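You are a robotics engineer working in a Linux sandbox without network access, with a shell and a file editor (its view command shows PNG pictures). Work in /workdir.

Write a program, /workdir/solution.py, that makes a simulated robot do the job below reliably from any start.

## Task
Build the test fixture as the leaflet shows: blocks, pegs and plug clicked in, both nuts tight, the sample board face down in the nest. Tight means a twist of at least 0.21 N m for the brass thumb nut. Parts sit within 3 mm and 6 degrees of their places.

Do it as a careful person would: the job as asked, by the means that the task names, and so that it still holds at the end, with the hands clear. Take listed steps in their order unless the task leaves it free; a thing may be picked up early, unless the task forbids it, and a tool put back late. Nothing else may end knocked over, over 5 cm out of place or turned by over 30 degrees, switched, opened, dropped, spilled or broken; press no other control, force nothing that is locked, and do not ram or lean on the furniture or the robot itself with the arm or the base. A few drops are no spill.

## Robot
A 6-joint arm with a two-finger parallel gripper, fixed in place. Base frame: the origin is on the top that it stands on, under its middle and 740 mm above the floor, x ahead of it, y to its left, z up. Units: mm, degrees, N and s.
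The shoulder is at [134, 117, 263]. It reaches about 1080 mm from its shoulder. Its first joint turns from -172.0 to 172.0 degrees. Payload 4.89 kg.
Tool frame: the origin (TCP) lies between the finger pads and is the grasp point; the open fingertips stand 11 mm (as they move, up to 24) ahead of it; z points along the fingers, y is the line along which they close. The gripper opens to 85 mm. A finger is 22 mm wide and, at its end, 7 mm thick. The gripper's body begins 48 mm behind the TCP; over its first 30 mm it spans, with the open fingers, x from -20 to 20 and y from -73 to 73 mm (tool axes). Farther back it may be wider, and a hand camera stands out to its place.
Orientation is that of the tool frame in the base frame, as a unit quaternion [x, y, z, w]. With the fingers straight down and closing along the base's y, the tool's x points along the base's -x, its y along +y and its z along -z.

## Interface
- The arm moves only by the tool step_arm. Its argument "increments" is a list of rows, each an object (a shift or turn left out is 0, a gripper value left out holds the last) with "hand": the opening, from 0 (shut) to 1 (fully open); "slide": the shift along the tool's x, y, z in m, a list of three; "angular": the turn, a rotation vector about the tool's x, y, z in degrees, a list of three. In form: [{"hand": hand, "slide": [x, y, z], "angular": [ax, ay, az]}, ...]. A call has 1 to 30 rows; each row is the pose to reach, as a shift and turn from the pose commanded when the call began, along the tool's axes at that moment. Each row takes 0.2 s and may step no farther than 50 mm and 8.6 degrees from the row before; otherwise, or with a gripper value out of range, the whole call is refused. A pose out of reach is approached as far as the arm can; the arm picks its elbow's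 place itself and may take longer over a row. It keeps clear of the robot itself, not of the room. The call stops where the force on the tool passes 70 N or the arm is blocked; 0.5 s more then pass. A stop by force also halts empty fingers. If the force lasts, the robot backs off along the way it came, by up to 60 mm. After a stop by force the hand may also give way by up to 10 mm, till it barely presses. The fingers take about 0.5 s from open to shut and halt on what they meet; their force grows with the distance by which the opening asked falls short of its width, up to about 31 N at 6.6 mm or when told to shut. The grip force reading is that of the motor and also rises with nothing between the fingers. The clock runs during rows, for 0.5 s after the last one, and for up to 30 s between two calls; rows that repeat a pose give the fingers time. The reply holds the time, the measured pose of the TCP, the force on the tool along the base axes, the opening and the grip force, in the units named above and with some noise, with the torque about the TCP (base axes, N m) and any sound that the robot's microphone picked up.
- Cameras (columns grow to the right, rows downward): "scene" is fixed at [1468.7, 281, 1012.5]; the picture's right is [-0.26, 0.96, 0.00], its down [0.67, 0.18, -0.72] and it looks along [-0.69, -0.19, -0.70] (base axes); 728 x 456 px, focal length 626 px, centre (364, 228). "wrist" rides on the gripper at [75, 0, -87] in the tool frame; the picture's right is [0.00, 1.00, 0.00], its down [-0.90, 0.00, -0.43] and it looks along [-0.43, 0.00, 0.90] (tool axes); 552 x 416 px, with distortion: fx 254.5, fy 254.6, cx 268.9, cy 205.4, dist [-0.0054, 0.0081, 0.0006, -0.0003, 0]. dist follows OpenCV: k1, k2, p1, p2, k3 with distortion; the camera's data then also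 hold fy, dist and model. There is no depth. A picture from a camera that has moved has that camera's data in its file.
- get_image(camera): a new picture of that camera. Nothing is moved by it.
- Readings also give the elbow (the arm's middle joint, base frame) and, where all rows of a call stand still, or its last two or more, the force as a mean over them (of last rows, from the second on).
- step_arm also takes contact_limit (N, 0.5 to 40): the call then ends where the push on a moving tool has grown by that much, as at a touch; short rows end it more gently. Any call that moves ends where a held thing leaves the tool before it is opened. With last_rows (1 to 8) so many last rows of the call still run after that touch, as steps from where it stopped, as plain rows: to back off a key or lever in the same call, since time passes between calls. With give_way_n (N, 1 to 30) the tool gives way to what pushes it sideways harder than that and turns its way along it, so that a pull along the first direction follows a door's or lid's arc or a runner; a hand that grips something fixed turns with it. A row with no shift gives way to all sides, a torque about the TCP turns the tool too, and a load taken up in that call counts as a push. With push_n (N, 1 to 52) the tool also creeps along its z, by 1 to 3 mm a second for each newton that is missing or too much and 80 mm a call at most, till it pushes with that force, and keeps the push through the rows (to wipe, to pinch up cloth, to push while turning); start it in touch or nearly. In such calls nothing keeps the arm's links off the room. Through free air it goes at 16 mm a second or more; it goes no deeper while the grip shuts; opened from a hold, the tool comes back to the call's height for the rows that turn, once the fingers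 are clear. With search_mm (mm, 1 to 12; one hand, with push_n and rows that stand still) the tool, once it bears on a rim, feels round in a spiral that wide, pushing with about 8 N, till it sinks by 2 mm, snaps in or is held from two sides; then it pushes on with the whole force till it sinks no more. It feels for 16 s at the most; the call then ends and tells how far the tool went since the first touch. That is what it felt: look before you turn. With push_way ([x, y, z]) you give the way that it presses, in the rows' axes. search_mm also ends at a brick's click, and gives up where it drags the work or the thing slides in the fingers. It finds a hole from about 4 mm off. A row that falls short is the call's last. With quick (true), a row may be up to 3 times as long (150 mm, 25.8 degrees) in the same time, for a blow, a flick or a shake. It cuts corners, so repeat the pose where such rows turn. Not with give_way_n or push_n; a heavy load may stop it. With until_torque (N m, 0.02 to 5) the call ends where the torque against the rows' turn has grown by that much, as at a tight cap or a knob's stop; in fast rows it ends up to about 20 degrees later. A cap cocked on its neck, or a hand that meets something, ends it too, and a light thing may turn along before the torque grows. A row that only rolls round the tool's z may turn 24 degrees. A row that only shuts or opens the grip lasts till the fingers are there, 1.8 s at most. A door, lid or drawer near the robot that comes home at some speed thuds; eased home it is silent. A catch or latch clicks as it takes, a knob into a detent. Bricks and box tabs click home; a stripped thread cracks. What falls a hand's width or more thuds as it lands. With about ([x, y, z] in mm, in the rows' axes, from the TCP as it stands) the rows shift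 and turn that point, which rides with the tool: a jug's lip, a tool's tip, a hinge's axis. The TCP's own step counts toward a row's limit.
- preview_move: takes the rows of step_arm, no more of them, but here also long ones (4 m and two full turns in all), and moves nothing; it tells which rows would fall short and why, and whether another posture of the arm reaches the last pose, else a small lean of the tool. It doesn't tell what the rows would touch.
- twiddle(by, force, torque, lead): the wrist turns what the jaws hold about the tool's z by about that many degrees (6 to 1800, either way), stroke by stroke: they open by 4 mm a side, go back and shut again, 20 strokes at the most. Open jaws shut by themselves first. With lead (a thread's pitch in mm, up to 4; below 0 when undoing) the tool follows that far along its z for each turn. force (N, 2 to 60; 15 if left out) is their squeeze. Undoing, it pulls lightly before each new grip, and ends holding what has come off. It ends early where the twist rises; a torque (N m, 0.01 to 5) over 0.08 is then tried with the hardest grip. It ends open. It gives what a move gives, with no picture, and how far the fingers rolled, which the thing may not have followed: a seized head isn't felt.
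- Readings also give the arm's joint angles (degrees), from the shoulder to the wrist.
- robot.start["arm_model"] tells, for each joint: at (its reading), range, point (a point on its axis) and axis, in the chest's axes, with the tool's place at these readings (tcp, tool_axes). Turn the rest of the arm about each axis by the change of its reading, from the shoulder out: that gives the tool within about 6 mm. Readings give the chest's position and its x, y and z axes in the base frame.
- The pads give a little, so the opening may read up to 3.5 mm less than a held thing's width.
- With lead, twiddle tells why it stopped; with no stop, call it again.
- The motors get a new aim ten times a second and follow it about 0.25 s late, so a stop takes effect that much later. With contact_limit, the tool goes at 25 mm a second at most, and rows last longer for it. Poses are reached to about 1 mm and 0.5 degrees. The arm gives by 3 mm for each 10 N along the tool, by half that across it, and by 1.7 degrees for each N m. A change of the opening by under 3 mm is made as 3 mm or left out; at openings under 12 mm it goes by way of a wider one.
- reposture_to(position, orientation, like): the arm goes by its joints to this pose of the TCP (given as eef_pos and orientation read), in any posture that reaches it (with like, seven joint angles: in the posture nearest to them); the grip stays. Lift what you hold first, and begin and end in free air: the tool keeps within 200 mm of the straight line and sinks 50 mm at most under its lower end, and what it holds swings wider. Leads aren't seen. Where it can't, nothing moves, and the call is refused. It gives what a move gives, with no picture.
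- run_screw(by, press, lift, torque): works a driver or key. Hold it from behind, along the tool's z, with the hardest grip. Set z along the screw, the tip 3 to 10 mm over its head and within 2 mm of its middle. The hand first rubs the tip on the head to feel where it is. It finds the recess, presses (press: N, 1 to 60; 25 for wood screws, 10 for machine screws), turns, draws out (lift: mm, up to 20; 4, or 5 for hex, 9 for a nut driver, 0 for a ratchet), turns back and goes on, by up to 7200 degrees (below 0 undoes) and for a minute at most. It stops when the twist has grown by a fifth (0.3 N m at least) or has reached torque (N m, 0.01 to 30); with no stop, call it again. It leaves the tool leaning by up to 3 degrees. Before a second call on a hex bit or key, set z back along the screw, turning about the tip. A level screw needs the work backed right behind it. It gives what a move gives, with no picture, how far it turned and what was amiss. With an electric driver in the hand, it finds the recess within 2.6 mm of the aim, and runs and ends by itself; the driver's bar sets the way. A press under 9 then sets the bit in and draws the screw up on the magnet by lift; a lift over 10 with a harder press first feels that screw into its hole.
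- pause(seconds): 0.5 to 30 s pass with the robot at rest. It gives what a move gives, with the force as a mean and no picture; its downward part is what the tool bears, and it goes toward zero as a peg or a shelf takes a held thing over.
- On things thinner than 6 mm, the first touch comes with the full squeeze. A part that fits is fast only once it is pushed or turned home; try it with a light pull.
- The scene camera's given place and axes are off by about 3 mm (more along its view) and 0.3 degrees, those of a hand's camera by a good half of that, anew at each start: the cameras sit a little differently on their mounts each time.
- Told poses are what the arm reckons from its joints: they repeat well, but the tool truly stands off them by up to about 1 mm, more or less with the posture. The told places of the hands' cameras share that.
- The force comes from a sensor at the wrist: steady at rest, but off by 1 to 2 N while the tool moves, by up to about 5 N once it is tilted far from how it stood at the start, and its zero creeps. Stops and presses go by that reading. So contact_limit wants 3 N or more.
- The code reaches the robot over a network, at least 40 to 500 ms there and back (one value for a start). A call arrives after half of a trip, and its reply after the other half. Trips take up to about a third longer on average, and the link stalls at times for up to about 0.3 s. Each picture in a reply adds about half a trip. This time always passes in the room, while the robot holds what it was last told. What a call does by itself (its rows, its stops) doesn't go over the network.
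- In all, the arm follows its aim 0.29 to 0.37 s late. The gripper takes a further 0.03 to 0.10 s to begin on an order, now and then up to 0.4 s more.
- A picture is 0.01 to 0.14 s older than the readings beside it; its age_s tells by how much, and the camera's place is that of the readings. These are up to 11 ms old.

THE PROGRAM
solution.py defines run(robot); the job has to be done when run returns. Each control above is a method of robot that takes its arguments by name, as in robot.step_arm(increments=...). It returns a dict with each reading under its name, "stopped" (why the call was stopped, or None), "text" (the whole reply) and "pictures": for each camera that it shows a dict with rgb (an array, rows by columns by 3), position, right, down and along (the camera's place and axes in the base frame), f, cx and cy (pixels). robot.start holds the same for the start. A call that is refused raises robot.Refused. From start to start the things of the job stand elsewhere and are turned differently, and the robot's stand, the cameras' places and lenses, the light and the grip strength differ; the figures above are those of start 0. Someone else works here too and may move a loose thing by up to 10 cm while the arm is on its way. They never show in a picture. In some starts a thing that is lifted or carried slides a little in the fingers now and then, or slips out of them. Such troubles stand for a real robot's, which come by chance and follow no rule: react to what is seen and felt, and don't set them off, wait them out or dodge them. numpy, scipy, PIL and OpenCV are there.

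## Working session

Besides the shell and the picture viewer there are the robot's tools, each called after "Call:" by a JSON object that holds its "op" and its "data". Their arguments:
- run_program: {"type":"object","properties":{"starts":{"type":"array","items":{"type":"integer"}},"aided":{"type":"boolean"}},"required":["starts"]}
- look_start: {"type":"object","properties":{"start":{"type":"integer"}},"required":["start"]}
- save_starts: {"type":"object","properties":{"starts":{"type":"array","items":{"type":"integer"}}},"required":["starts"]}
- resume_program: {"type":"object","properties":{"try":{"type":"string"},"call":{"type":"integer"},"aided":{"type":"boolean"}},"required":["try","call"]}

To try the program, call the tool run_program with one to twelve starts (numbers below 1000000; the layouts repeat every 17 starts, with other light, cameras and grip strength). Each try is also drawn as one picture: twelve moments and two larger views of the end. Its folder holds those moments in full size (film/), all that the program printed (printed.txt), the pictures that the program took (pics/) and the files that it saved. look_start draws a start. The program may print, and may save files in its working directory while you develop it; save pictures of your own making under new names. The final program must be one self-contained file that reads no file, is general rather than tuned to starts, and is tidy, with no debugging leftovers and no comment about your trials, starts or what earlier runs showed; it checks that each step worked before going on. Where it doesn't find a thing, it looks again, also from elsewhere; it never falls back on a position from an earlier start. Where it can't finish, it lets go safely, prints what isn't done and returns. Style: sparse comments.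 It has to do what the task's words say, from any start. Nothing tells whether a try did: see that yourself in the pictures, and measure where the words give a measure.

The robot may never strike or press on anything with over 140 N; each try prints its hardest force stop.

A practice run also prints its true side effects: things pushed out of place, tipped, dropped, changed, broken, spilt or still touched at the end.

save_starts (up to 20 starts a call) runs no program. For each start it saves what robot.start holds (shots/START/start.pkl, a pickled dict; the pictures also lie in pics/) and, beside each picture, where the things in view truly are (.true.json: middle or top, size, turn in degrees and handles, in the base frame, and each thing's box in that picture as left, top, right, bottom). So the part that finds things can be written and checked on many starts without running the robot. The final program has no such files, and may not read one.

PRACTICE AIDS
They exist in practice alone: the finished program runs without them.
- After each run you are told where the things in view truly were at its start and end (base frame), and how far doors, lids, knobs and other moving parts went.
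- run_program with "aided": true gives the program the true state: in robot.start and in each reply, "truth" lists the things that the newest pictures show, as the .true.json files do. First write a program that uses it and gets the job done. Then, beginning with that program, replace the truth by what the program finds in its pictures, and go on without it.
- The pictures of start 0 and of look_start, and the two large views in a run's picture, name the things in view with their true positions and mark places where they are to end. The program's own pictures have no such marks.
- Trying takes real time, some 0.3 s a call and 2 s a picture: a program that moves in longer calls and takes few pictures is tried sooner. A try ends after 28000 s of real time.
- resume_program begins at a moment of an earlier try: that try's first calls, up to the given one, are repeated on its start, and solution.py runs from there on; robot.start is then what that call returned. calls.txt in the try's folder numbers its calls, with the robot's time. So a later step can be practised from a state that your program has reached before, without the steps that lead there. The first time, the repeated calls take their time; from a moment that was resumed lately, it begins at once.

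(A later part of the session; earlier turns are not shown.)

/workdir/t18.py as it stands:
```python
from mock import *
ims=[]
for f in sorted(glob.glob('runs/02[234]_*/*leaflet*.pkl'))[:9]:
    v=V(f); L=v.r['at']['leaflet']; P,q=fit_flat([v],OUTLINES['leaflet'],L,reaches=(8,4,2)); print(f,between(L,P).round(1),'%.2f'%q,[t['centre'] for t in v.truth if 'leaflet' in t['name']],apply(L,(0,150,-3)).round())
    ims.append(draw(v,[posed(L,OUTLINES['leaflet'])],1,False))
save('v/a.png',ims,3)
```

```bash
cd /workdir && cat src/e_bench.py src/f_hand.py
```

```text
# ---------------------------------------------------------------- keeping track of the bench

class Bench:
    """Looks at the things and keeps the room's model up to date."""

    def __init__(self, robot):
        self.robot, self.room = robot, Room()
        self.arm, self.at = Arm(robot, self.room), self.room.at
        self.lens_error, self.tint, self.scene_pose = np.zeros(6), None, None
        self.last_seen = {}
        self.in_tray = {name: tray for tray, pockets in POCKETS.items() for name in pockets}

    def snap(self):
        picture = self.robot.get_image(camera='wrist')['pictures']['wrist']
        view = View(picture, self.arm.pose, self.arm.opening)
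        if self.tint is None:
            self.tint = tint_of([view.rgb])
        view.correct(self.lens_error)
        view.balance(self.tint)
        return view

    def viewpoint(self, point, distance, headings, tilts=(0, 10, 20, 30, 45)):
        """A free tool pose from which the hand's camera sees the point; headings count from the base's."""
        options = []
        for heading, tilt in product(headings, tilts):
            tool = turn('z', yaw_of(self.at['base']) + heading) @ DOWN @ turn('y', tilt)
            eye = tool @ LENS @ turn('y', 14)
            goal = shift(*(point - apply(eye, (0, 0, distance)))) @ tool
            options.append((10 * abs(tilt) + self.arm.effort(goal), goal))
        options.sort(key=lambda option: option[0])
        return next((goal for _, goal in options if self.room.clearance([goal], 0) > 10), None)

    def look(self, point, distance, headings=range(0, 360, 45), **options):
        goal = self.viewpoint(point, distance, headings, **options)
        if goal is None:
            raise Trouble('no place to look from')
        self.arm.travel(goal, 0)
        return self.snap()

    def overview(self, x, y=20):
        return self.look(apply(self.at['base'], (x, y, 0)), 440, (90, -90))

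    def first_look(self):
        """Finds base and leaflet with the scene camera, then looks closer on the side away from the robot."""
        picture = self.robot.start['pictures']['scene']
        for height in (0, 340, 460, 580):
            if height:
                self.arm.line(raised(self.arm.aim, max(height - self.arm.aim[2, 3], 20)), step=30)
                picture = self.robot.get_image(camera='scene')['pictures']['scene']
            scene = View(picture)
            base, score = match([scene], PATTERNS['base'], np.eye(4), (1800, 1800), range(0, 180, 5), 5.0)
            if score > 0.7:
                break
        if score < 0.4:
            raise Trouble('the base is not in sight')
        base = base @ turn('z', 0 if inv(base)[1, 3] > 0 else 180)
        self.at['base'] = base = fit_flat([scene], OUTLINES['base'], base, reaches=(8, 6, 3, 2))[0]
        self.at['leaflet'] = leaflet = find_leaflet([scene], base)[0]
        if self.arm.aim[2, 3] < 330:
            self.arm.line(raised(self.arm.aim, 340 - self.arm.aim[2, 3]), step=30)
        for y in range(20, 200, 30):
            goal = self.viewpoint(apply(base, (270 + y, y, 0)), 440, (90, -90))
            if goal is not None and shoulder_gap(leaflet, inverse(goal)[:1]) > 8:
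                break
        view = self.overview(270 + y, y)
        seen, quality = fit_flat([view], OUTLINES['base'], base, reaches=(10, 6, 3, 2))
        if quality > 0.6:
            self.at['base'], scene.pose = seen, seen @ inv(base) @ scene.pose
        self.at['leaflet'], self.scene_pose = find_leaflet([scene, view], self.at['base'])[0], scene.pose
        self.find_things([view], ('spring tray', 'plate'), strict=False)
        return view

    def measure_base(self, far):
        """Measures the base and the hand camera's mounting, and finds the loose things."""
        for x in (0, 60, -60):
            views = [far, self.overview(x)]
            self.at['base'], score = find_base(views[1:], self.at['base'], (120, 120))
            middle = apply(self.at['base'], (0, 0, BASE_TOP))
            close = []
            for heading in (90, 0, 180, -90):
                if len(close) < 3 and self.viewpoint(middle, 230, (heading,), (-10, 0)) is not None:
                    close.append(self.look(middle, 230, (heading,), tilts=(-10, 0)))
            views.append(self.overview(-270))
            self.tint = tint_of([view.rgb for view in views])
            for view in views:
                view.balance(self.tint)
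            self.at['base'], self.lens_error, quality = calibrate(views + close, self.at['base'])
            if score > 0.7 and quality > 0.7:
                return views
        raise Trouble('the base could not be measured')

    def find_things(self, views, names, strict=True):
        for name in names:
            others = [other for other in ('base', 'spring tray', 'block tray') if other != name]
            period = 360 if name in ('plate', 'board') else 180
            pose, score = match(views, PATTERNS[name], self.at['base'], (1200, 700), range(0, period, 5), 3.0,
                                self.room.off(others))
            if score > LEAST_SCORE[name]:
                pose = raised(pose, TRAY_TOP + 2) if name == 'board' else pose
                pose = fit_flat(views, OUTLINES[name], pose)[0]
                if name in POCKETS:
                    pose = max((pose, pose @ turn('z', 180)), key=lambda way: self.filling(name, way, views))
                self.move_to(name, pose)
            elif strict:
                raise Trouble(f'the {name} is not in sight')

    def filling(self, tray, pose, views):
        """How well the colours on a tray agree with the parts that should be in it."""
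        return sum(np.prod(view.share(CORES[kind_of(name)][0], apply(pose @ shift(*POCKETS[tray][name]), core(name))))
                   for name, holder in self.in_tray.items() if holder == tray for view in views)

    def move_to(self, name, pose):
        self.at[name] = pose
        if name == 'board' and 'rest' not in self.at:
            self.at['rest'] = raised(pose, -pose[2, 3])
        for part, tray in self.in_tray.items():
            if tray == name:
                self.at[part] = pose @ shift(*POCKETS[tray][part])

    def survey(self):
        """Views of the whole bench."""
        here, views = apply(inv(self.at['base']), self.arm.aim[:3, 3])[0], []
        for x in sorted((-270, 0, 290), key=lambda x: abs(x - here)):
            with suppress(Trouble):
                views.append(self.overview(x))
        return views

    def see_leaflet(self):
        scene = View(self.robot.get_image(camera='scene')['pictures']['scene'])
        scene.pose = self.scene_pose
        pose, quality = find_leaflet([scene], self.at['base'])
        if quality > 0.55 and apart(pose, self.at['leaflet']) > 12:
            self.at['leaflet'] = pose

    def confirm(self, name, view):
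        """Corrects a part's pose from a close view; False if it is not where it was."""
        kind, thing = kind_of(name), self.in_tray.get(name, name)
        if thing in OUTLINES:
            pose, quality = fit_flat([view], self.outline_of(thing), self.at[thing], reaches=(8, 4, 2, 2))
            if quality < 0.5 or apart(pose, self.at[thing]) > 20:
                return False
            self.move_to(thing, pose)
        if thing == 'spring tray':
            view.blot_out({other: pose for other, pose in self.at.items() if other != name})
            seen = climb([view], kind, self.at[name][None], np.array((2, 2, 0, 0, 0, 0)))[0][0]
            self.move_to(thing, shift(*(seen - self.at[name])[:2, 3]) @ self.at[thing])
        if thing != name:
            return view.share('pink', apply(self.at[name], core(name)))[0] < 0.4
        right, whole = agreement([view], kind, self.at[name][None])
        return right[0] >= -0.4 * whole[0]

    def outline_of(self, name):
        return OUTLINES['back' if name == 'board' and self.at[name][2, 2] < 0 else name]

    def look_round(self, point, distance):
        """Slanting views of a point from up to three sides."""
        views = {}
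        for tilts, heading in product(((-25,), (-10, 0), (10, 20)), (90, -30, -150, -90, 30, 150)):
            if len(views) < 3 and heading not in views:
                with suppress(Trouble):
                    views[heading] = self.look(point, distance, (heading,), tilts=tilts)
        return list(views.values())

    def spots(self, name, views, around, size):
        """The points at which a part may be, best first."""
        if name not in OUTLINES:
            points = likely_spots(views, kind_of(name), around, size)
        else:
            patterns = [PATTERNS[name]] + [board_pattern(up, z) for up in (True, False) for z in (6, 36) if name == 'board']
            found = [match(views, pattern, shift(*around[:2]), (2 * size, 2 * size), range(0, 360, 10), 3.0)
                     for pattern in patterns]
            points = [apply(pose, middle_of(name) + (0, 0, 10))
                      for pose, score in sorted(found, key=lambda entry: -entry[1])[:3] if score > 0.25]
        return [point for point in points if -225 < apply(inv(self.at['base']), point)[1] < 330]

    def forget(self, name):
        """Takes a part off the map, so that it is looked for anew."""
        self.in_tray.pop(name, None)
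        self.last_seen[name] = apply(self.at.pop(name), middle_of(kind_of(name)))

    def locate(self, name, goal):
        """Looks for a part that has fallen or been moved: round the point where it last was, then everywhere."""
        last = self.last_seen[name]
        for around, size in ((last, 130), (self.at['base'][:3, 3], 600)):
            views = self.look_round(around, 200) if around is last else self.survey()
            if around is not last:
                self.find_things(views, POCKETS, strict=False)
            for view in views:
                view.blot_out(self.at)
            for point in self.spots(name, views, around, size):
                close = views if around is last and norm((point - last)[:2]) < 30 else self.look_round(point, 180)
                if len(close) > 1 and self.identify(name, close, point, goal):
                    return
        raise Trouble(f'the {name} cannot be found')

    def identify(self, name, views, point, goal):
        """Notes how a part lies near the point, if it is there."""
        kind = kind_of(name)
        for view in views:
            view.blot_out(self.at)
        pockets = {tray: self.at[tray] @ shift(*POCKETS[tray][name]) for tray in POCKETS if name in POCKETS[tray]}
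        seats = [seat for seat in (*pockets.values(), goal) if norm(seat[:2, 3] - point[:2]) < 25]
        pose, quality = pose_near(views, kind, point, self.room.floors(point), seats)
        if quality < 0.3:
            return False
        self.at[name] = pose
        if name in OUTLINES:
            self.at[name], quality = fit_flat(views, self.outline_of(name), pose)
            if quality < 0.3:
                del self.at[name]
                return False
        for tray, seat in pockets.items():
            if self.sits(name, seat):
                self.at[name], self.in_tray[name] = seat, tray
        return True

    def sits(self, name, place):
        kind, pose = kind_of(name), self.at[name]
        period = {'spring': 1, 'nut': 1, 'peg': 90, 'plate': 360, 'board': 360}.get(kind, 180)
        return (norm(apply(pose, middle_of(kind)) - apply(place, middle_of(kind))) < 3 and slant(pose, place) < 6
                and abs(wrap(yaw_of(pose) - yaw_of(place), period)) < 6)


# ---------------------------------------------------------------- taking and putting down

# width across the jaws, and height of the fingertips over the part's seat
HOLDS = {'red': (44, 2), 'yellow': (44, 2), 'blue': (44, 2), 'coupler': (32, 2), 'plug': (34, 10),
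         'peg': (14, 2), 'spring': (16, 9), 'nut': (27.5, 4), 'plate': (14, 16)}
WAYS_ROUND = {'peg': range(0, 360, 90), 'spring': range(0, 360, 30), 'nut': range(0, 360, 30)}


class Grip:
    """A tool pose in a part's frame, with the middle of the fingertips `depth` beyond the point `tips`."""

    def __init__(self, width, tips, yaw=0.0, tilt=0.0, depth=0.0, cost=0.0, aside=0.0):
        self.width, self.cost = width, cost
        self.tool = shift(*tips) @ turn('z', yaw) @ DOWN @ turn('y', tilt) @ shift(aside, 0, depth - tip_ahead(width))

    def suits(self, pose):
        """Whether the hand comes from above and stays over the table for a part in this pose."""
        tool, hand = pose @ self.tool, hand_balls(round(self.width))
        return tool[2, 2] < -0.45 and abs(tool[2, 1]) < 0.6 and (hand[:, :3] @ tool[2, :3] + tool[2, 3] - hand[:, 3]).min() > 0.7


def upright_grips(kind):
    """The ways to take an upright part from above."""
    width, height = HOLDS[kind]
    if kind == 'plate':
        return [Grip(width, (-50, 0, height), yaw, tilt, cost=abs(tilt))
                for yaw in (90, -90) for tilt in (0, 10, -10, 20, -20)]
    offsets = (0,) if kind in ('spring', 'nut') else (0, 1.2, -1.2, 2.4, -2.4)
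    tilts = (0,) if kind == 'nut' else (0, 8, -8, 16, -16, 25, -25)
    return [Grip(width, apply(turn('z', yaw), (offset, 0, height + 11 * abs(np.sin(np.radians(tilt))))), yaw, tilt,
                 cost=abs(tilt) + abs(offset))
            for yaw, offset, tilt in product(WAYS_ROUND.get(kind, (0, 180)), offsets, tilts)]


def board_grips():
    """Across the board's wide part, or from its label end to its notch where it stands out over the rest."""
    across = [Grip(56, (x, 0, 0), yaw, tilt, depth, abs(wrap(tilt, 180)) / 5 + abs(x + 27) / 4 + 2 * (6 - depth))
              for x, yaw, tilt, depth in product((-27, -15, -3), (0, 180), range(-180, 180, 10), (6, 4, 2.5, 1))]
    along = [Grip(51.5, (-16.3, -21, -1), 90 * side, -tilt * side, cost=5 + tilt / 5)
             for side in (1, -1) for tilt in (15, 22, 30, 38)]
    points = part_points('board')
    return [grip for grip in across + along if apply(inv(grip.tool), points)[:, 2].min() > -42]


@lru_cache(maxsize=None)
def all_grips(kind):
    """The ways to take a part by its body from any side."""
    if kind in ('plate', 'board'):
        return board_grips() if kind == 'board' else upright_grips(kind)
    _, _, z0, z1, lx, ly, round_ = SHAPES[kind][0]
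    ways = product(range(0, 360, 30 if round_ else 90), range(0, 360, 10), (5, 3, 1, -1), (0, 3, -3, 6, -6, 8, -8))
    return [Grip(lx if yaw % 180 else ly, (0, 0, (z0 + z1) / 2), yaw, tilt, depth, abs(aside) / 3 - depth, aside)
            for yaw, tilt, depth, aside in ways]


def way_in(tool, length=70):
    return [tool @ shift(z=-back) for back in (0, length / 4, length / 2, length)]


class Hand(Bench):
    """Takes parts, carries them and puts them down."""

    def __init__(self, robot):
        super().__init__(robot)
        self.held = self.grip = self.in_hand = self.taken_from = None

    def plan(self, name, grips, goals):
        """The cheapest grip that is clear at the part and at one of the goals, that goal, and the wrist's posture."""
        place = self.at[name]
        options = [(grip.cost + 30 * tucked + self.arm.effort(place @ grip.tool, tucked=tucked) / 100, grip, tucked)
                   for grip, tucked in product(grips, (False, True))]
        best, choice = -0.5, None
        for _, grip, tucked in sorted((option for option in options if option[0] < np.inf), key=lambda option: option[0]):
            at_part = self.clear(name, place, grip, 10, tucked, best)
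            if at_part <= best + 0.1:
                continue
            efforts = np.array([self.arm.effort(place @ grip.tool, goal @ grip.tool, tucked=tucked) for goal in goals])
            for k in np.argsort(efforts)[:min(16, np.isfinite(efforts).sum())]:
                gap = min(at_part, self.clear(name, goals[k], grip, 6, least=best))
                if gap > best + 0.1:
                    best, choice = gap, (grip, goals[k], tucked)
                if gap > 0.8:
                    return choice
        if choice is None:
            raise Cramped(f'no room to take the {name}')
        return choice

    def clear(self, name, place, grip, slack, tucked=False, least=-0.5):
        """The hand's least gap on its way to a part and up with it; stops early below `least`."""
        tool = place @ grip.tool
        gap = self.room.clearance([tool], grip.width + slack, None, (name,), tucked)
        if gap <= least:
            return gap
        return min(gap, self.room.clearance(way_in(tool)[1:], grip.width + slack, None, (name,), tucked),
                   self.room.clearance([tool, raised(tool, 70)], grip.width, None, (name,), tucked))

    def fetch(self, name, grips, goals):
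        """Looks at a part from close by, takes it and lifts it; returns the goal that suits the grip."""
        for _ in range(5):
            grip, goal, tucked = self.plan(name, grips, goals)
            before = self.at[name]
            self.arm.travel(way_in(before @ grip.tool)[-1], grip.width + 12, tucked)
            if not self.confirm(name, self.snap()):
                if name in self.in_tray:
                    self.find_things(self.survey(), [self.in_tray[name]])
                if apart(before, self.at[name]) < 4:
                    raise Lost(f'the {name} is not where it was')
            elif apart(before, self.at[name]) < 8 and self.clear(name, self.at[name], grip, 10, tucked) > -0.5:
                break
        else:
            raise Lost(f'the {name} does not stay in one place')
        self.take(name, grip)
        start = self.arm.aim
        self.arm.follow([raised(start, dz) for dz in (3, 6, 10, 14, 20, 30, 45, 60, 70)])
        return goal

    def take(self, name, grip):
        tool = self.at[name] @ grip.tool
        self.arm.line(tool @ shift(z=-32), opening=grip.width + 10)
        self.arm.settle(tool, contact_limit=8)
        if not self.arm.grasp(grip.width):
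            self.arm.set_opening(max(self.arm.opening, grip.width) + 10)
            raise Lost(f'the {name} was not gripped')
        off = between(tool, self.arm.pose)
        self.held, self.grip, self.taken_from = name, grip, self.at.pop(name)
        self.in_hand = inv(grip.tool @ shift(off[0], 0, off[2]) @ turn('y', off[4]))
        self.arm.load = balls(apply(self.in_hand, part_points(kind_of(name))), 0)
        self.in_tray.pop(name, None)

    def let_go(self, place=None, slack=10, back=70):
        if self.held:
            self.at[self.held] = self.arm.pose @ self.in_hand if place is None else place
        self.held = self.arm.load = None
        self.arm.set_opening(self.arm.opening + slack)
        self.back_off(back)

    def back_off(self, length):
        start = self.arm.aim
        self.arm.follow([start @ shift(z=-length * share) for share in (0.05, 0.12, 0.25, 0.45, 0.7, 1)])

    def carry(self, goal, above):
        """Brings the held part over its goal; returns the tool's pose for the part at the goal."""
        tool = goal @ inv(self.in_hand)
        self.arm.travel(raised(tool, above))
        return tool

    def set_down(self, goal):
        tool = self.carry(goal, 30)
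        if not self.arm.line(raised(tool, 10), step=5, contact_limit=6):
            self.arm.line(raised(tool, -8), step=2, contact_limit=4)
        self.let_go(goal)

    def free_places(self, name, stance):
        """Poses for a part in this stance on bare table; one on its side has its top to the table's edge."""
        kind, base = kind_of(name), self.at['base']
        radius = norm(apply(stance, part_points(kind))[:, :2], axis=1).max()
        grid = np.array(list(product(range(-330, 331, 30), range(-140, 86, 25), [10.0])))
        room = distances(apply(base, grid), *self.room.solids(('table', name))).min(axis=0) - radius
        merit = np.where(room > 12, np.minimum(room, 55) - norm(grid[:, :2] - (0, -125), axis=1) / 12, -np.inf)
        top, places = stance[:2, 2], []
        yaws = range(0, 360, 30) if norm(top) < 0.5 else np.arange(-130, -49, 20) - np.degrees(np.arctan2(*top[::-1]))
        while len(places) < 4 * len(yaws) and merit.max() > -np.inf:
            spot = grid[np.argmax(merit)]
            places += [base @ flat(*spot[:2], yaw) @ stance for yaw in yaws]
            merit[norm(grid - spot, axis=1) < 70] = -np.inf
        return places

    def put_aside(self):
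        """Sets the held part down on a free spot, or else where it came from."""
        name = self.held
        stance = min(stances(kind_of(name)), key=lambda stance: slant(stance, self.taken_from))
        places = sorted(self.free_places(name, stance), key=lambda place: self.arm.effort(place @ self.grip.tool))
        self.set_down(next((place for place in places if self.clear(name, place, self.grip, 10) > 0), self.taken_from))
        self.forget(name)

    def regrasp(self, name, wanted):
        """Moves a part to a free spot, in the first of the wanted stances that one grip can give it."""
        grips = [grip for grip in all_grips(kind_of(name)) if grip.suits(self.at[name])]
        for stance in wanted:
            with suppress(Cramped):
                suited = [grip for grip in grips if grip.suits(stance)]
                self.set_down(self.fetch(name, suited, self.free_places(name, stance)))
                return self.forget(name)
        raise Cramped(f'no room to take the {name}')
```

```bash
cd /workdir && cat src/g_job.py src/z_dev.py
```

```text
# ---------------------------------------------------------------- the job

PITCH, TIGHT, TIGHT_ENOUGH = 1.25, 0.38, 0.24


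class Job(Hand):
    def __init__(self, robot):
        super().__init__(robot)
        self.leaflet_home, self.done = None, []

    def push(self, force, search):
        down = self.arm.aim[2, :3] * -1
        options = {'push_way': down.tolist()} if down[2] < 0.999 else {}
        if search:
            options['search_mm'] = search
        self.arm.call([self.arm.aim] * 3, push_n=force, **options)

    def height_over(self, tool):
        return self.arm.pose[2, 3] - tool[2, 3]

    def click_in(self, name, place):
        kind = kind_of(name)
        ways = [place @ turn('z', yaw) for yaw in WAYS_ROUND.get(kind, (0, 180))]
        if kind != 'peg':
            ways = [min(ways, key=lambda way: abs(wrap(yaw_of(way) - yaw_of(self.at[name]))))]
        goal = self.fetch(name, upright_grips(kind), ways)
        for search, force in ((3, 30), (5, 36), (7, 42)):
            tool = self.carry(goal, 30)
            self.arm.settle(raised(tool, TONGUE + 7), contact_limit=10)
            self.push(force, search)
            if self.arm.heard('snap') and self.height_over(tool) < 7:
                self.let_go(goal, 6)
                return
            self.arm.line(raised(self.arm.aim, 25), step=5)
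        raise Trouble(f'the {name} did not click in')

    def lower(self, goal, start, enough, force):
        """Lowers the held part over posts or between guides, feeling for the way if it lands on them."""
        name, tool = self.held, self.carry(goal, start + 15)
        if not self.arm.line(raised(tool, start), step=5, contact_limit=max(force, 6)):
            self.arm.settle(raised(tool, start))
        for search in (2, 3, 5, 0):
            self.arm.line(shift(*self.arm.aim[:2, 3] - tool[:2, 3], -3) @ tool, step=4, contact_limit=force)
            if self.height_over(tool) < enough:
                self.let_go(goal, 8)
                if not (self.confirm(name, self.snap()) and self.sits(name, goal)):
                    raise Lost(f'the {name} does not sit in its place')
                return
            if search:
                self.push(max(force, 5), search)
        self.arm.line(raised(self.arm.aim, start + 15 - self.height_over(tool)), step=5)
        raise Trouble(f'the {name} did not go down')

    def thread_on(self, name, place, *lowering):
        """Lowers a spring or the plate over the posts."""
        kind = kind_of(name)
        ways = [place @ turn('z', yaw) for yaw in WAYS_ROUND.get(kind, (0,))]
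        self.lower(self.fetch(name, upright_grips(kind), ways), *lowering)

    def screw_on(self, name, place):
        goal = self.fetch(name, upright_grips('nut'), [place @ turn('z', yaw) for yaw in WAYS_ROUND['nut']])
        tool = self.carry(goal, 35)
        self.arm.settle(raised(tool, 19), contact_limit=8)
        self.push(6, 2)
        height = self.height_over(tool)
        if height > 13:
            raise Trouble(f'the {name} did not find its post')
        self.at[name], self.held, self.arm.load = goal, None, None
        seated = flat(*self.arm.pose[:2, 3], 0, tool[2, 3]) @ DOWN
        self.tighten(name, seated @ turn('z', -inverse(seated)[5]), height)
        self.let_go()

    def tighten(self, name, seated, height):
        """Turns the gripped nut down in strokes; `seated` is the tool on the tight nut, its last joint at 0."""
        def tool(roll, turned):
            return raised(seated, max(height - PITCH * turned / 360, 0)) @ turn('z', roll)

        width = HOLDS['nut'][0]
        roll = inverse(self.arm.aim)[5]
        low = high = roll
        while low > -165 and self.room.clearance([tool(low - 5, 1e4)], width + 10, without=(name,)) > 1:
            low -= 5
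        while high < 165 and self.room.clearance([tool(high + 5, 1e4)], width + 10, without=(name,)) > 1:
            high += 5
        turned, twists, zero = 0.0, None, 0.0
        while turned < (height / PITCH + 5) * 360:
            if high - roll < (30 if twists is None else 6):
                self.arm.set_opening(width + 10)
                zero = self.arm.torque[2]
                self.arm.follow([tool(angle, turned) for angle in np.linspace(roll, low, 17)[1:]] + [tool(low, turned)])
                zero = (zero + self.arm.torque[2]) / 2
                roll = low
                if not self.arm.grasp(width):
                    raise Trouble(f'the {name} is no longer in the fingers')
            if twists is None:
                angles = np.linspace(roll, high, int((high - roll) / 16) + 2)[1:]
                if self.arm.call([tool(angle, turned + angle - roll) for angle in angles], until_torque=0.15):
                    twists = []
            else:
                self.arm.call([tool(roll + 3.5, turned)] * 2)
                twists.append(self.arm.torque[2] - zero)
            now = inverse(self.arm.aim)[5]
            turned, roll = turned + now - roll, now
            # a weak grip rides over the nut's facets; the peaks of the twist then tell how tight it is
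            if twists and (twists[-1] > TIGHT or len(twists) > 36 and sorted(twists)[-3] > TIGHT_ENOUGH):
                return
            if twists and len(twists) > 20 and max(twists) < 0.12:
                twists = None
        raise Trouble(f'the {name} does not get tight')

    # ------------------------------------------------------------ the sample board

    def flip_board(self, name, edge):
        """Sets the board on the base with its wide end over the front edge, and turns it over from there."""
        grips = [grip for grip in all_grips(name) if grip.suits(self.at[name]) and grip.suits(edge)]
        self.set_down(raised(self.fetch(name, grips, [raised(edge, 7)]), -7))
        grip = Grip(56, (-28, 0, 0), 180, 76, 11)
        for _ in range(3):
            before = self.at[name]
            self.arm.travel(before @ grip.tool @ shift(z=-45), 68)
            if not self.confirm(name, self.snap()):
                raise Lost('the board is not at the edge')
            if apart(before, self.at[name]) < 5:
                break
        self.take(name, grip)
        self.arm.line(raised(self.arm.aim, 80), step=12)
        arc, resting = self.lay_down_arc()
        self.arm.travel(raised(arc[0], 40))
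        self.arm.settle(raised(arc[0], 6), contact_limit=6)
        self.arm.follow(arc + arc[-1:])
        self.let_go(resting, 12)
        if not self.confirm(name, self.look(resting[:3, 3], 190)):
            raise Lost('the board does not lie face down')

    def lay_down_arc(self):
        """Tool poses that set the coil end on a free spot and pivot the board flat between the fingers."""
        pivot = apply(self.in_hand, (-28, 0, 0))
        options = []
        for x, y, heading in product(range(-90, 91, 30), (-125, -140), range(0, 360, 15)):
            spot = self.at['base'] @ flat(x, y, heading)
            resting = spot @ FACE_DOWN
            boards = [spot @ shift(38, 0, 7) @ turn('y', lean) @ shift(-38) @ turn('x', 180) for lean in np.linspace(45, 9, 20)]
            first = boards[0] @ inv(self.in_hand)
            arc = [shift(*apply(board, (-28, 0, 0))) @ rotation(first) @ turn('y', swing) @ shift(*-pivot)
                   for board, swing in zip(boards, np.linspace(0, 18, 20))]
            options.append((self.arm.effort(first, arc[-1]) / 20 + abs(x) / 30 + abs(y + 125) / 5, arc, resting))
        solids = self.room.solids(('table',))
        for cost, arc, resting in sorted(options, key=lambda option: option[0]):
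            if (cost < np.inf and least_gap(solids, balls(apply(resting, part_points('board')), 0)) > 16
                    and self.room.clearance([raised(arc[0], 40), arc[0], *way_in(arc[-1])], 68, without=('table',)) > 8):
                return arc, resting
        raise Trouble('no room to lay the board down')

    def lay_in_nest(self, name, nest):
        grips = [Grip(56, (-3, 0, 0), yaw, 180 + tilt, depth, abs(tilt) / 10 - depth)
                 for yaw, tilt, depth in product((0, 180), (5, -5, 20, -20), (4.5, 4, 3.5, 3, 2))]
        self.lower(self.fetch(name, grips, [nest]), 22, 5.5, 3)

    # ------------------------------------------------------------ the leaflet

    def leaflet_spot(self, wish, sweep_gap):
        """The place nearest to the wish that the leaflet can be slid to."""
        base, now = self.at['base'], self.at['leaflet']
        foot = apply(inv(EASEL), oblong(420, 192, 4, 0, 0, 96, spacing=15)[:, :3])
        points = np.vstack([part_points('leaflet', 25), foot])
        solids = self.room.solids(('table', 'leaflet'))

        def gap(pose):
            return least_gap(solids, balls(apply(pose, points), 0))

        steps = product(range(-40, 181, 20), range(-40, 181, 20), range(-30, 16, 5))
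        for dx, dy, yaw in sorted(steps, key=lambda step: norm(np.array(step) * (1, 1, 3))):
            middle = wish[:3, 3] + base[:3, :3] @ (dx, dy, 0)
            goal = shift(*middle) @ turn('z', yaw) @ shift(*-wish[:3, 3]) @ wish
            if apply(inv(base) @ goal, foot)[:, 1].max() < 470 and shoulder_gap(goal) > sweep_gap:
                room = 25 if sweep_gap > 0 else 3
                if gap(goal) > room and all(gap(pose) > min(gap(now) - 2, 3) for pose in straight(now, goal, 20, 5)):
                    return goal
        raise Trouble('no room for the leaflet')

    def move_leaflet(self, wish, sweep_gap):
        """Takes the leaflet by its top edge and carries it just over the table."""
        place, goal = self.at['leaflet'], self.leaflet_spot(wish, sweep_gap)
        grips = [(abs(tilt) + self.arm.effort(place @ hold, goal @ hold) / 100, hold)
                 for yaw, tilt in product((0, 180), (0, 15, -15, 30, -30))
                 for hold in [shift(0, 300, -3) @ turn('x', -90) @ Grip(6, (0, 0, -22), yaw, tilt).tool]]
        hold = next((hold for _, hold in sorted(grips, key=lambda option: option[0])
                     if self.room.clearance(way_in(place @ hold, 90) + way_in(goal @ hold, 90), 50, without=('leaflet',)) > 15), None)
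        if hold is None:
            raise Trouble('the leaflet is out of reach')
        self.arm.travel(place @ hold @ shift(z=-90), 50)
        self.arm.line(self.at['leaflet'] @ hold @ shift(z=-45))
        self.arm.settle(self.at['leaflet'] @ hold, contact_limit=5)
        self.arm.set_opening(0)
        if 1 < self.arm.opening < 14:
            for target, options in ((raised(self.arm.aim, 7), {'step': 2}),
                                    (raised(goal @ hold, 7), {'step': 5, 'twist': 1, 'contact_limit': 8})):
                if self.arm.opening > 1:
                    self.arm.line(target, **options)
            self.arm.line(raised(self.arm.aim, (place @ hold - self.arm.aim)[2, 3]), step=2, rest=1)
            self.at['leaflet'] = self.arm.pose @ inv(hold)
        self.let_go(slack=47, back=90)

    def clear_leaflet(self):
        """Moves the leaflet back a little where the arm's shoulder would brush it."""
        for _ in range(4):
            if shoulder_gap(self.at['leaflet']) > 3:
                return
            if self.leaflet_home is None:
                self.leaflet_home = self.at['leaflet']
            self.move_leaflet(self.leaflet_home, 18)
            self.see_leaflet()
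        raise Trouble('the leaflet stays in the way')

    def return_leaflet(self):
        for _ in range(3 * (self.leaflet_home is not None)):
            self.see_leaflet()
            if apart(self.at['leaflet'], self.leaflet_spot(self.leaflet_home, -99)) < 10:
                return
            self.move_leaflet(self.leaflet_home, -99)

    # ------------------------------------------------------------ the whole

    def steps(self):
        """The leaflet's steps in order: the part, how it is fitted, and its place."""
        base = self.at['base']
        plate = base @ shift(NEST_X, 0, BASE_TOP + SPRING_HIGH)
        slot = {name: base @ shift(x, y, BASE_TOP) for name, (x, y, _, _) in SLOTS.items()}
        steps = [(name, self.click_in, slot[name]) for name in ('red', 'yellow', 'blue', 'coupler')]
        steps += [(f'spring {k + 1}', self.thread_on, base @ shift(*post, BASE_TOP), 57, 8, 6)
                  for k, post in enumerate(sorted(THREADED + PLAIN))]
        steps += [('plate', self.thread_on, plate, 40, 9, 8)]
        steps += [(f'nut {k + 1}', self.screw_on, base @ shift(*post, plate[2, 3] + PLATE_THICK))
                  for k, post in enumerate(THREADED)]
        steps += [(f'peg {k + 1}', self.click_in, plate @ shift(*socket, PLATE_THICK)) for k, socket in enumerate(SOCKETS)]
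        return steps + [('plug', self.click_in, slot['plug']),
                        ('board', self.lay_in_nest, plate @ shift(z=PLATE_THICK + 7) @ turn('x', 180))]

    def attempt(self, name, step, place, *arguments, cramped=0):
        """Does a step; where it goes wrong, the part is put down or found, set right and taken again."""
        wanted = [FACE_DOWN] if name == 'board' else stances(kind_of(name))
        for _ in range(12):
            try:
                if self.held:
                    self.put_aside()
                if name not in self.at:
                    self.locate(name, place)
                ready = not cramped and slant(self.at[name], wanted[0]) < 1
                if step in (self.thread_on, self.lay_in_nest) and self.sits(name, place):
                    return
                if ready and step in (None, self.flip_board):
                    return
                if cramped > 1 and step:
                    self.make_room(name)
                elif ready or step == self.flip_board and self.at[name][2, 2] > -0.3:
                    return step(name, place, *arguments)
                else:
                    self.regrasp(name, wanted)
                cramped = 0
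            except Cramped:
                cramped += 1
            except Trouble as trouble:
                self.recover(name, trouble)
        raise Trouble(f'the {name} could not be fitted')

    def recover(self, name, trouble):
        if self.held and isinstance(trouble, Lost):
            self.at[name] = raised(self.arm.pose @ self.in_hand, 10 - (self.arm.pose @ self.in_hand)[2, 3])
            self.held = self.arm.load = None
        if not self.held:
            if name in self.at:
                self.forget(name)
            if self.arm.aim[2, 3] < 110:
                self.back_off(50)

    def make_room(self, name):
        """Stands the nearest loose part aside, or else has the part looked at again."""
        near = [other for other in self.at if kind_of(other) in CORES and other not in (name, *self.done)
                and apart(self.at[other], self.at[name]) < 55]
        if near:
            other = min(near, key=lambda other: apart(self.at[other], self.at[name]))
            self.attempt(other, None, self.at[other], cramped=1)
        self.forget(name)

    def build(self):
        far = self.first_look()
        self.clear_leaflet()
        views = self.measure_base(far)
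        self.find_things(views, ('spring tray', 'block tray', 'plate', 'board'))
        self.attempt('board', self.flip_board, self.at['base'] @ flat(NEST_X, -65.5, 90, BASE_TOP + 2))
        for name, *step in self.steps():
            self.attempt(name, *step)
            self.done.append(name)

    def leave(self):
        """Puts down what is still held, moves the hand clear and puts the leaflet back."""
        if self.held:
            with suppress(Trouble):
                self.put_aside()
        if self.held or self.arm.aim[2, 3] < 130:
            self.let_go()
        self.return_leaflet()


def run(robot):
    job = Job(robot)
    for part in (job.build, job.leave):
        try:
            part()
        except (Trouble, robot.Refused) as trouble:
            print(f'Stopped: {trouble}.')
    missing = [name for name in (*POCKETS['block tray'], *POCKETS['spring tray'], 'plate', 'board') if name not in job.done]
    print('Not fitted: ' + ', '.join(missing) if missing else 'The fixture is built.')


# ======================= development hooks
import pickle, sys, inspect, traceback, time as _time
np.set_printoptions(suppress=True, precision=2, linewidth=200)
_TRUE = {'red': 'red probe block', 'yellow': 'yellow probe block', 'blue': 'blue probe block', 'coupler': 'coil coupler', 'plate': 'nest plate',
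         'board': 'sample board', 'spring': 'green spring', 'peg': 'white guide peg', 'nut': 'brass thumb nut', 'plug': 'plug', 'leaflet': 'leaflet'}
_log = open('log.txt', 'w')
def log(*a):
    print(*a, file=_log); _log.flush()
def _where():
    return '<'.join(f.function for f in inspect.stack()[2:9] if f.function not in ('run', '_run', 'wrapped', 'build', 'call', 'follow', 'line', 'attempt', '_new_fetch', '_new_carry', '_new_plan', '<module>', '<listcomp>', '_run_code', '_run_module_as_main', 'run_path', '_run_module_code'))
class _Spy:
    truth = []
    def __init__(self, robot):
        self.robot, self.start, self.Refused, self.n, self.job = robot, robot.start, robot.Refused, 0, None
        self.k = 0
    def step_arm(self, **k):
        r = self.robot.step_arm(**k); self.k += 1
        extra = '; '.join(l for l in r['text'].split('\n') if not l.startswith(('chest', 'elbow', 'joint', 'eef', 'orient', 'wrist_f', 'torque', 'opening', 'grip_f', 'time', 'mean f')))
        log('%d t%.0f' % (self.k, r['time']), _where()[:48], len(k['increments']), {a: b for a, b in k.items() if a != 'increments'} or '', r['eef_pos'], 'F', r['wrist_force'], 'tq', r['torque'], 'o', r['opening'], 'g', r['grip_force'], extra)
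        return r
    def reposture_to(self, **k):
        r = self.robot.reposture_to(**k); self.k += 1; log(self.k, 'reposture', r['joint angles'], r['opening'], r['stopped']); return r
    def pause(self, **k):
        self.k += 1
        return self.robot.pause(**k)
    def get_image(self, camera):
        r = self.robot.get_image(camera=camera); self.n += 1; self.k += 1
        j = self.job; w = _where()
        name = '%03d_%s_%s' % (self.n, w.split('<')[1 if '<' in w else 0], (j.held or '').replace(' ', ''))
        d = dict(r); d.update(tool=j.arm.pose, opening=j.arm.opening, at=dict(j.at), held=j.held, in_hand=getattr(j, 'in_hand', None), lens=j.lens_error, tint=j.tint, in_tray=dict(j.in_tray))
        pickle.dump(d, open(name + '.pkl', 'wb')); cv2.imwrite(name + '.png', r['pictures'][camera]['rgb'][..., ::-1])
        s = ''; _Spy.truth = r.get('truth', []) + _Spy.truth[:40] * (w.count('look_round') > 0)
        if j.held and 'truth' in r and camera == 'wrist':
            kind = kind_of(j.held); P = j.arm.pose @ j.in_hand
            pts = part_points(kind); mid = apply(P, (pts.min(0) + pts.max(0)) / 2)
            T = [t for t in r['truth'] if _TRUE[kind] in t['name']]
            if T:
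                t = min(T, key=lambda t: norm(t['centre'] - mid))
                s = 'HELD %s off(tool) %s tilt %s/%.0f yaw %s/%.0f' % (j.held, j.arm.pose[:3, :3].T @ (t['centre'] - mid), t['tilt'], np.degrees(np.arccos(np.clip(P[2, 2], -1, 1))), t['yaw'], yaw_of(P))
        log('%d PIC' % self.k, name, s)
        return r
_run = run
_init = Bench.__init__
def _new_init(self, robot):
    robot.job = self; self.held = None; _init(self, robot)
Bench.__init__ = _new_init
_fit = fit
def fit(*a, **k):
    x, q = _fit(*a, **k); log('      fit', _where()[:50], x, '%.2f' % q); return x, q
_match = match
def match(*a, **k):
    p, q = _match(*a, **k); log('      match', _where()[:50], p[:2, 3], '%.0f %.2f' % (yaw_of(p), q)); return p, q
_agree = agreement
def agreement(views, kind, poses):
    r = _agree(views, kind, poses)
    if len(poses) == 1: log('      agree', _where()[:40], kind, '%.2f of %.0f' % (r[0][0] / max(r[1][0], 1), r[1][0]))
    return r
_near = pose_near
def pose_near(views, kind, point, *a):
    t0 = _time.time(); P, q = _near(views, kind, point, *a); m = apply(P, middle_of(kind))
    T = [t for t in _Spy.truth if _TRUE[kind] in t['name']]; t = min(T, key=lambda t: norm(t['centre'] - m)) if T else None
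    log('POSE', kind, len(views), 'q%.2f' % q, m.round(), 'tilt %.0f' % slant(P, np.eye(4)), t and 'err %s true tilt %s' % ((m - t['centre']).round(1), t['tilt']), '%.0fs' % (_time.time() - t0))
    return P, q
_plan = Hand.plan
def _new_plan(self, name, grips, goals):
    t0 = _time.time(); g, goal, tk = _plan(self, name, grips, goals); dn = lambda p: np.degrees(np.arccos(np.clip(-(p @ g.tool)[2, 2], -1, 1)))
    log('      plan', name, len(grips), 'w%.0f cost %.1f lean %.0f->%.0f' % (g.width, g.cost, dn(self.at[name]), dn(goal)), 'goal tilt %.0f' % slant(goal, np.eye(4)), 'tucked' * tk, '%.1fs' % (_time.time() - t0))
    return g, goal, tk
Hand.plan = _new_plan
DROP = 0.0
_fetch = Hand.fetch
def _new_fetch(self, name, grips, goals):
    goal = _fetch(self, name, grips, goals)
    if not hasattr(self, 'rng'): self.rng = np.random.default_rng(int(abs(self.robot.start['pictures']['scene']['position'][0] * 1000))); self.dropped = set()
    if name not in self.dropped and self.rng.random() < (DROP.get(kind_of(name), 0) if isinstance(DROP, dict) else DROP):
        self.dropped.add(name); log('FORCED DROP', name)
        self.arm.line(raised(self.arm.aim, -self.rng.uniform(15, 35)) @ nudge([*self.rng.uniform(-3, 3, 2), 0, *self.rng.uniform(-7, 7, 3)]), rest=1)
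        self.arm.set_opening(self.arm.opening + 5); raise Lost('forced')
    return goal
Hand.fetch = _new_fetch
_carry = Hand.carry
def _new_carry(self, *a):
    r = _carry(self, *a)
    if 'truth' in self.robot.start: self.snap()
    return r
Hand.carry = _new_carry
_tinit = Trouble.__init__
def _new_tinit(self, *a):
    log('TROUBLE', type(self).__name__, a, _where()); _tinit(self, *a)
Trouble.__init__ = _new_tinit
def run(robot):
    try:
        _run(_Spy(robot))
    except Exception:
        print(traceback.format_exc().split('\n')[-2]); log(traceback.format_exc())
```

```bash
cd /workdir && cat t13.py t14.py mkcases.py devlib.py mock.py lg.sh held.py; ls -la t15.py t16.py t17.py t18.py; nproc
```

```text
from mock import *
import multiprocessing as mp
C=pickle.load(open('cases.pkl','rb'))
C=[c for c in C if c['true']['centre'][2]>-50 and (len(sys.argv)<2 or kind_of(c['name']) in sys.argv[1:])]; C.sort(key=lambda c:kind_of(c['name']))
from drops import TRUE
def wire(kind,P):
    m=[]
    for x,y,z0,z1,lx,ly,r in SHAPES[kind]:
        for z in (z0,z1): m.append(ring(lx,z,0,x,y) if r else oblong(lx,ly,z,0,x,y,spacing=2.5))
    return posed(P,np.vstack(m))
def one(c):
    kind=kind_of(c['name']); t=c['true']; vs=[V(f) for f in c['files']]; t0=time.time()
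    at={k:p for k,p in vs[0].r['at'].items() if k!=c['name']}
    for v in vs:
        v.blot_out(at)
        for o in v.truth:   # earlier drops of the same experiment
            for k,n in TRUE.items():
                if n in o['name'] and norm(np.subtract(o['centre'],t['centre']))>3 and not any(kind_of(a)==k and norm(apply(p,middle_of(k))-o['centre'])<5 for a,p in at.items()):
                    v.hide(np.array(o['centre'])+DIRECTIONS*min(o['size'])*.62)
    best=None
    for p in likely_spots(vs,kind,c['origin'][:3,3],130):
        rm=Room(); rm.at=at; P,q=pose_near(vs,kind,p,rm.floors(p),[at[tr]@shift(*POCKETS[tr][c['name']]) for tr in POCKETS if c['name'] in POCKETS[tr]])
        if best is None or q>best[1]: best=P,q,p
        if q>.45: break
    if best is None: return '%s %s NOT FOUND'%(c['run'][14:],c['name']),crop(vs[0],[],t['centre'],42,2).copy()
    P,q,p=best; e=apply(P,middle_of(kind))-t['centre']; tilt=np.degrees(np.arccos(np.clip(P[2,2],-1,1)))
    vv=[v for v in vs if v.shows(v.project(np.array([t['centre']])))[0]] or vs
    im=crop(vv[0],[wire(kind,P)],t['centre'],42,2).copy(); cv2.putText(im,'%s %s'%(c['run'][14:],c['name']),(2,12),0,.45,(255,0,0),1)
    return '%s %-8s q%.2f spot %.0f e %s tilt %.0f/%d yaw %.0f/%.0f  %.1fs'%(c['run'][14:],c['name'],q,norm(p-t['centre']),e.round(1),tilt,t['tilt'],yaw_of(P),t['yaw'],time.time()-t0),im
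if __name__=='__main__':
    R=mp.Pool(2).map(one,C,1); print('\n'.join(r[0] for r in R)); save('v/a.png',[r[1] for r in R],11)
from mock import *
C=pickle.load(open('cases2.pkl','rb')); ims=[]
for k in map(int,sys.argv[1:]):
    c=C[k]; kind=kind_of(c['name']); t=c['true']
    for f in c['files']:
        v=V(f); v.blot_out(v.r['at']); ims.append(crop(v,[],t['centre'],40,2).copy()); cv2.putText(ims[-1],'%d t%d'%(k,t['tilt']),(2,12),0,.45,(255,0,0),1)
        v.rgb=np.stack([v.field(LOOKS[kind][0])*255,v.field('black')*255,v.free*90],-1).astype(np.uint8); ims.append(crop(v,[],t['centre'],40,2).copy())
save('v/a.png',ims,12)
if len(sys.argv)<2: pass
from mock import *
from drops import TRUE
import re
# POSE lines in logs -> cases with the views that came just before
out=[]; seen=[]
for d in sorted(g for p in sys.argv[1:] for g in glob.glob(p)):
    pics=[]; name=None
    for l in open(d+'/log.txt'):
        m=re.match(r'\d+ PIC (\S+)',l)
        if m: pics.append(d+'/'+m.group(1)+'.pkl')
        m=re.match(r'POSE (\w+) (\d) q\S+ \[(.*?)\]',l)
        if m:
            kind=m.group(1); fs=pics[-int(m.group(2)):]; p=np.array(m.group(3).split(),float)
            R=[pickle.load(open(f,'rb')) for f in fs]; T=[t for r in R for t in r.get('truth',[]) if TRUE[kind] in t['name']]
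            if not T: continue
            t=min(T,key=lambda t:norm(t['centre']-p))
            if norm(t['centre']-p)>15 or any(s==(d,kind,t['centre'],t['tilt']) for s in seen): continue
            seen.append((d,kind,t['centre'],t['tilt']))
            at=R[0]['at']; miss=[n for n in list(POCKETS['block tray'])+list(POCKETS['spring tray'])+['plate','board'] if n not in at and kind_of(n)==kind]
            out.append(dict(run=d,name=miss[0] if miss else kind,files=fs,true=t,origin=shift(*p)))
pickle.dump(out,open('cases2.pkl','wb')); print(len(out))
import pickle, glob, sys, time, os
for f in sorted(os.path.basename(g)[:-3] for g in glob.glob('/workdir/src/[a-y]_*.py')):
    if os.path.exists(f'/workdir/src/{f}.py'): exec(open(f'/workdir/src/{f}.py').read())
np.set_printoptions(suppress=True, precision=2, linewidth=170)
def loadv(f):
    r = pickle.load(open(f,'rb')); cam = list(r['pictures'])[0]
    v = View(r['pictures'][cam], r['tool'] if cam=='wrist' else None, r['opening']); v.truth = r.get('truth', []); v.r = r
    return v
def save(name, ims, cols=1):
    h = max(i.shape[0] for i in ims); w = max(i.shape[1] for i in ims)
    S = np.zeros(((len(ims) + cols - 1) // cols * h, cols * w, 3), np.uint8)
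    for k, im in enumerate(ims): S[k // cols * h:k // cols * h + im.shape[0], k % cols * w:k % cols * w + im.shape[1]] = im
    cv2.imwrite(name, S[..., ::-1])
def draw(v, models, sc=1, mask=True):
    im = v.rgb.copy()
    if mask: im[v.free == 0, 2] = 120
    im = cv2.resize(im, None, fx=sc, fy=sc, interpolation=cv2.INTER_CUBIC)
    for m in models:
        for u in (v.project(m[:, :3]) + .5) * sc - .5:
            if abs(u).max() < 9000: cv2.circle(im, tuple(np.round(u).astype(int)), 1 if sc > 1 else 0, (255, 0, 0), -1)
    return im
from layouts import *
BASES=pickle.load(open('/workdir/bases.pkl','rb'))
def layout(s):
    T=truth(s)+truth(s+17); at={}
    def g(n): return [t for t in T if n in t['name']]
    def P(t,dy=0,z=0): return flat(t['centre'][0],t['centre'][1],t['yaw']+dy,z)
    right=s in (1,8,11)
    at['base']=flat(320,-462,90) if right else flat(465,83,45)
    at['board']=P(g('board')[0],90,16)
    at['plate']=P(g('nest')[0])
    r,y=g('red')[0],g('yellow')[0]; d=np.subtract(y['centre'],r['centre'])
    at['block tray']=flat(*r['centre'][:2],np.degrees(np.arctan2(d[1],d[0])))
    nuts=np.unique([t['centre'][:2] for t in g('nut')],axis=0); pegs=np.unique([t['centre'][:2] for t in g('peg')],axis=0); sp=np.unique([t['centre'][:2] for t in g('spring')],axis=0)
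    yaw=g('nut')[0]['yaw']; m=nuts.mean(0); 
    best=None
    for a in (yaw,yaw+180):
        p=flat(*m,a)@shift(-82.5)
        e=np.abs(apply(inv(p),np.c_[sp,np.zeros(len(sp))])[:,1]-25).mean()+abs(apply(inv(p),np.c_[sp,np.zeros(len(sp))])[:,0].mean()+25)/10
        if best is None or e<best[0]: best=(e,p)
    at['spring tray']=best[1]
    return at
class Fake:
    class Refused(Exception): pass
    def __init__(self,pose): self.pose=pose; self.o=85; self.start=self.reply(); self.rows=0
    def reply(self,text='',stopped=None):
        return dict(eef_pos=list(self.pose[:3,3]),orientation=list(Rotation.from_matrix(self.pose[:3,:3]).as_quat()),opening=self.o,wrist_force=[0,0,0],torque=[0,0,0],text=text,stopped=stopped)
def job_for(s,at=None):
    j=Job(Fake(shift(450,0,340)@DOWN)); at=at or layout(s)
    j.at['base']=at['base']
    for n in ('board','plate','block tray','spring tray'): j.move_to(n,at[n])
    return j
def job_from(f):
    r=pickle.load(open(sorted(glob.glob(f))[0],'rb')); j=Job(Fake(r['tool'])); j.at.clear(); j.at.update(r['at']); j.in_tray=r['in_tray']; j.lens_error,j.tint=r['lens'],r['tint']; j.arm.opening=r['opening']
    if r['held']: j.hold(r['held'],r['in_hand'])
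    return j
def why(j,goal,o):
    A=j.arm; start=A.aim; cl=lambda p:j.room.clearance(p,o,A.load)
    print('ends',cl([start]),cl([goal]),inverse(start).round(),inverse(goal).round())
    for lift in (0,50,90,140,200,280):
        level=min(start[2,3],goal[2,3])+lift
        first,last=(raised(e,max(0,level-e[2,3])) for e in (start,goal))
        q0,q1=inverse(first),inverse(last); ac=A.sweep(q0,q1,0)
        print(lift,'minz %.0f/%.0f'%(min(p[2,3] for p in ac),level),cl(ac),cl(straight(start,first,25,8)),cl(straight(last,goal,25,8)),q0.round(),q1.round())
def V(f):
    v=loadv(sorted(glob.glob(f))[0]); v.correct(v.r['lens']); v.balance(v.r['tint'] if v.r['tint'] is not None else tint_of([v.rgb])); return v
_outline=outline
def outline_n(c,z,w,n=8):
    rows=[]
    for a,b in zip(np.array(c,float),np.roll(c,-1,axis=0)):
        L=norm(b-a)
        for t in np.linspace(.12,.88,n): rows.append([*(a+t*(b-a)),z,*((b-a)/L),0,0,0,-w])
    return np.array(rows)
def Vs(f): return [V(g) for g in sorted(glob.glob(f))]
def crop(v,models,P,half=70,sc=3):
    u=(v.project(np.array(P)[None])[0]*sc).astype(int); im=draw(v,models,sc,False); h=half*sc
    im=cv2.copyMakeBorder(im,h,h,h,h,cv2.BORDER_CONSTANT); u=np.clip(u,0,(552*sc,416*sc)); return im[u[1]:u[1]+2*h,u[0]:u[0]+2*h]
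#!/bin/sh
grep -v "^ *File\|^    [^ ]\|^     *[~^]*$" runs/$1/log.txt | sed 's/; the commanded pose now.*//; s/the force on the tool changed by as much as was asked/TOUCH/; s/contact_limit/cl/; s/<flip_board//; s/<board_to_edge//; s/<turn_board_over//; s/set_opening/so/; s/, /,/g; s/joints allow a turn[^]]*]//' | cut -c1-${2:-200}
import sys,re,glob,numpy as np
for d in sys.argv[1:]:
    L=open(d+'/log.txt').read().split('\n'); out=[]; last=''
    for i,l in enumerate(L):
        m=re.search(r'PIC (\d+)_(\w+?)_\w* HELD ([\w ]+) off\(tool\) \[(.*)\] tilt (\S+)/(\S+) yaw',l)
        if re.match(r'\d+ t\d',l): last=l
        if m:
            o=np.array(m.group(4).split(),float); t=abs(float(m.group(5))-float(m.group(6)))
            if np.abs(o).max()>2.5 or t>3: out.append('held %s %s %s tilt %s/%s'%(m.group(1),m.group(3),o.round(1),m.group(5),m.group(6)))
        if l.startswith('TROUBLE') and 'forced' not in l:
            p=last.split(); out.append(l[8:90]+' @'+' '.join(p[:2])+' '+(re.search(r'stopped in row \d+',last) or [''])[0]+' '+(re.search(r'heard.*',last) or [''])[0][:40])
        if l.startswith(('POSE','FORCED')): out.append(l)
        if l.startswith('      plan') and ('lean 0->0' not in l) and 'board' not in l: out.append(l.strip())
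        if l.startswith('Traceback'): out+=[x for x in L[i:] if x][-4:]
    print(d[5:]); print('   '+'\n   '.join(out))
-rw-r--r-- 1 agent agent 1370 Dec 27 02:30 t15.py
-rw-r--r-- 1 agent agent  953 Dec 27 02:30 t16.py
-rw-r--r-- 1 agent agent 2153 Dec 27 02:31 t17.py
-rw-r--r-- 1 agent agent  393 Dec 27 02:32 t18.py
2
```

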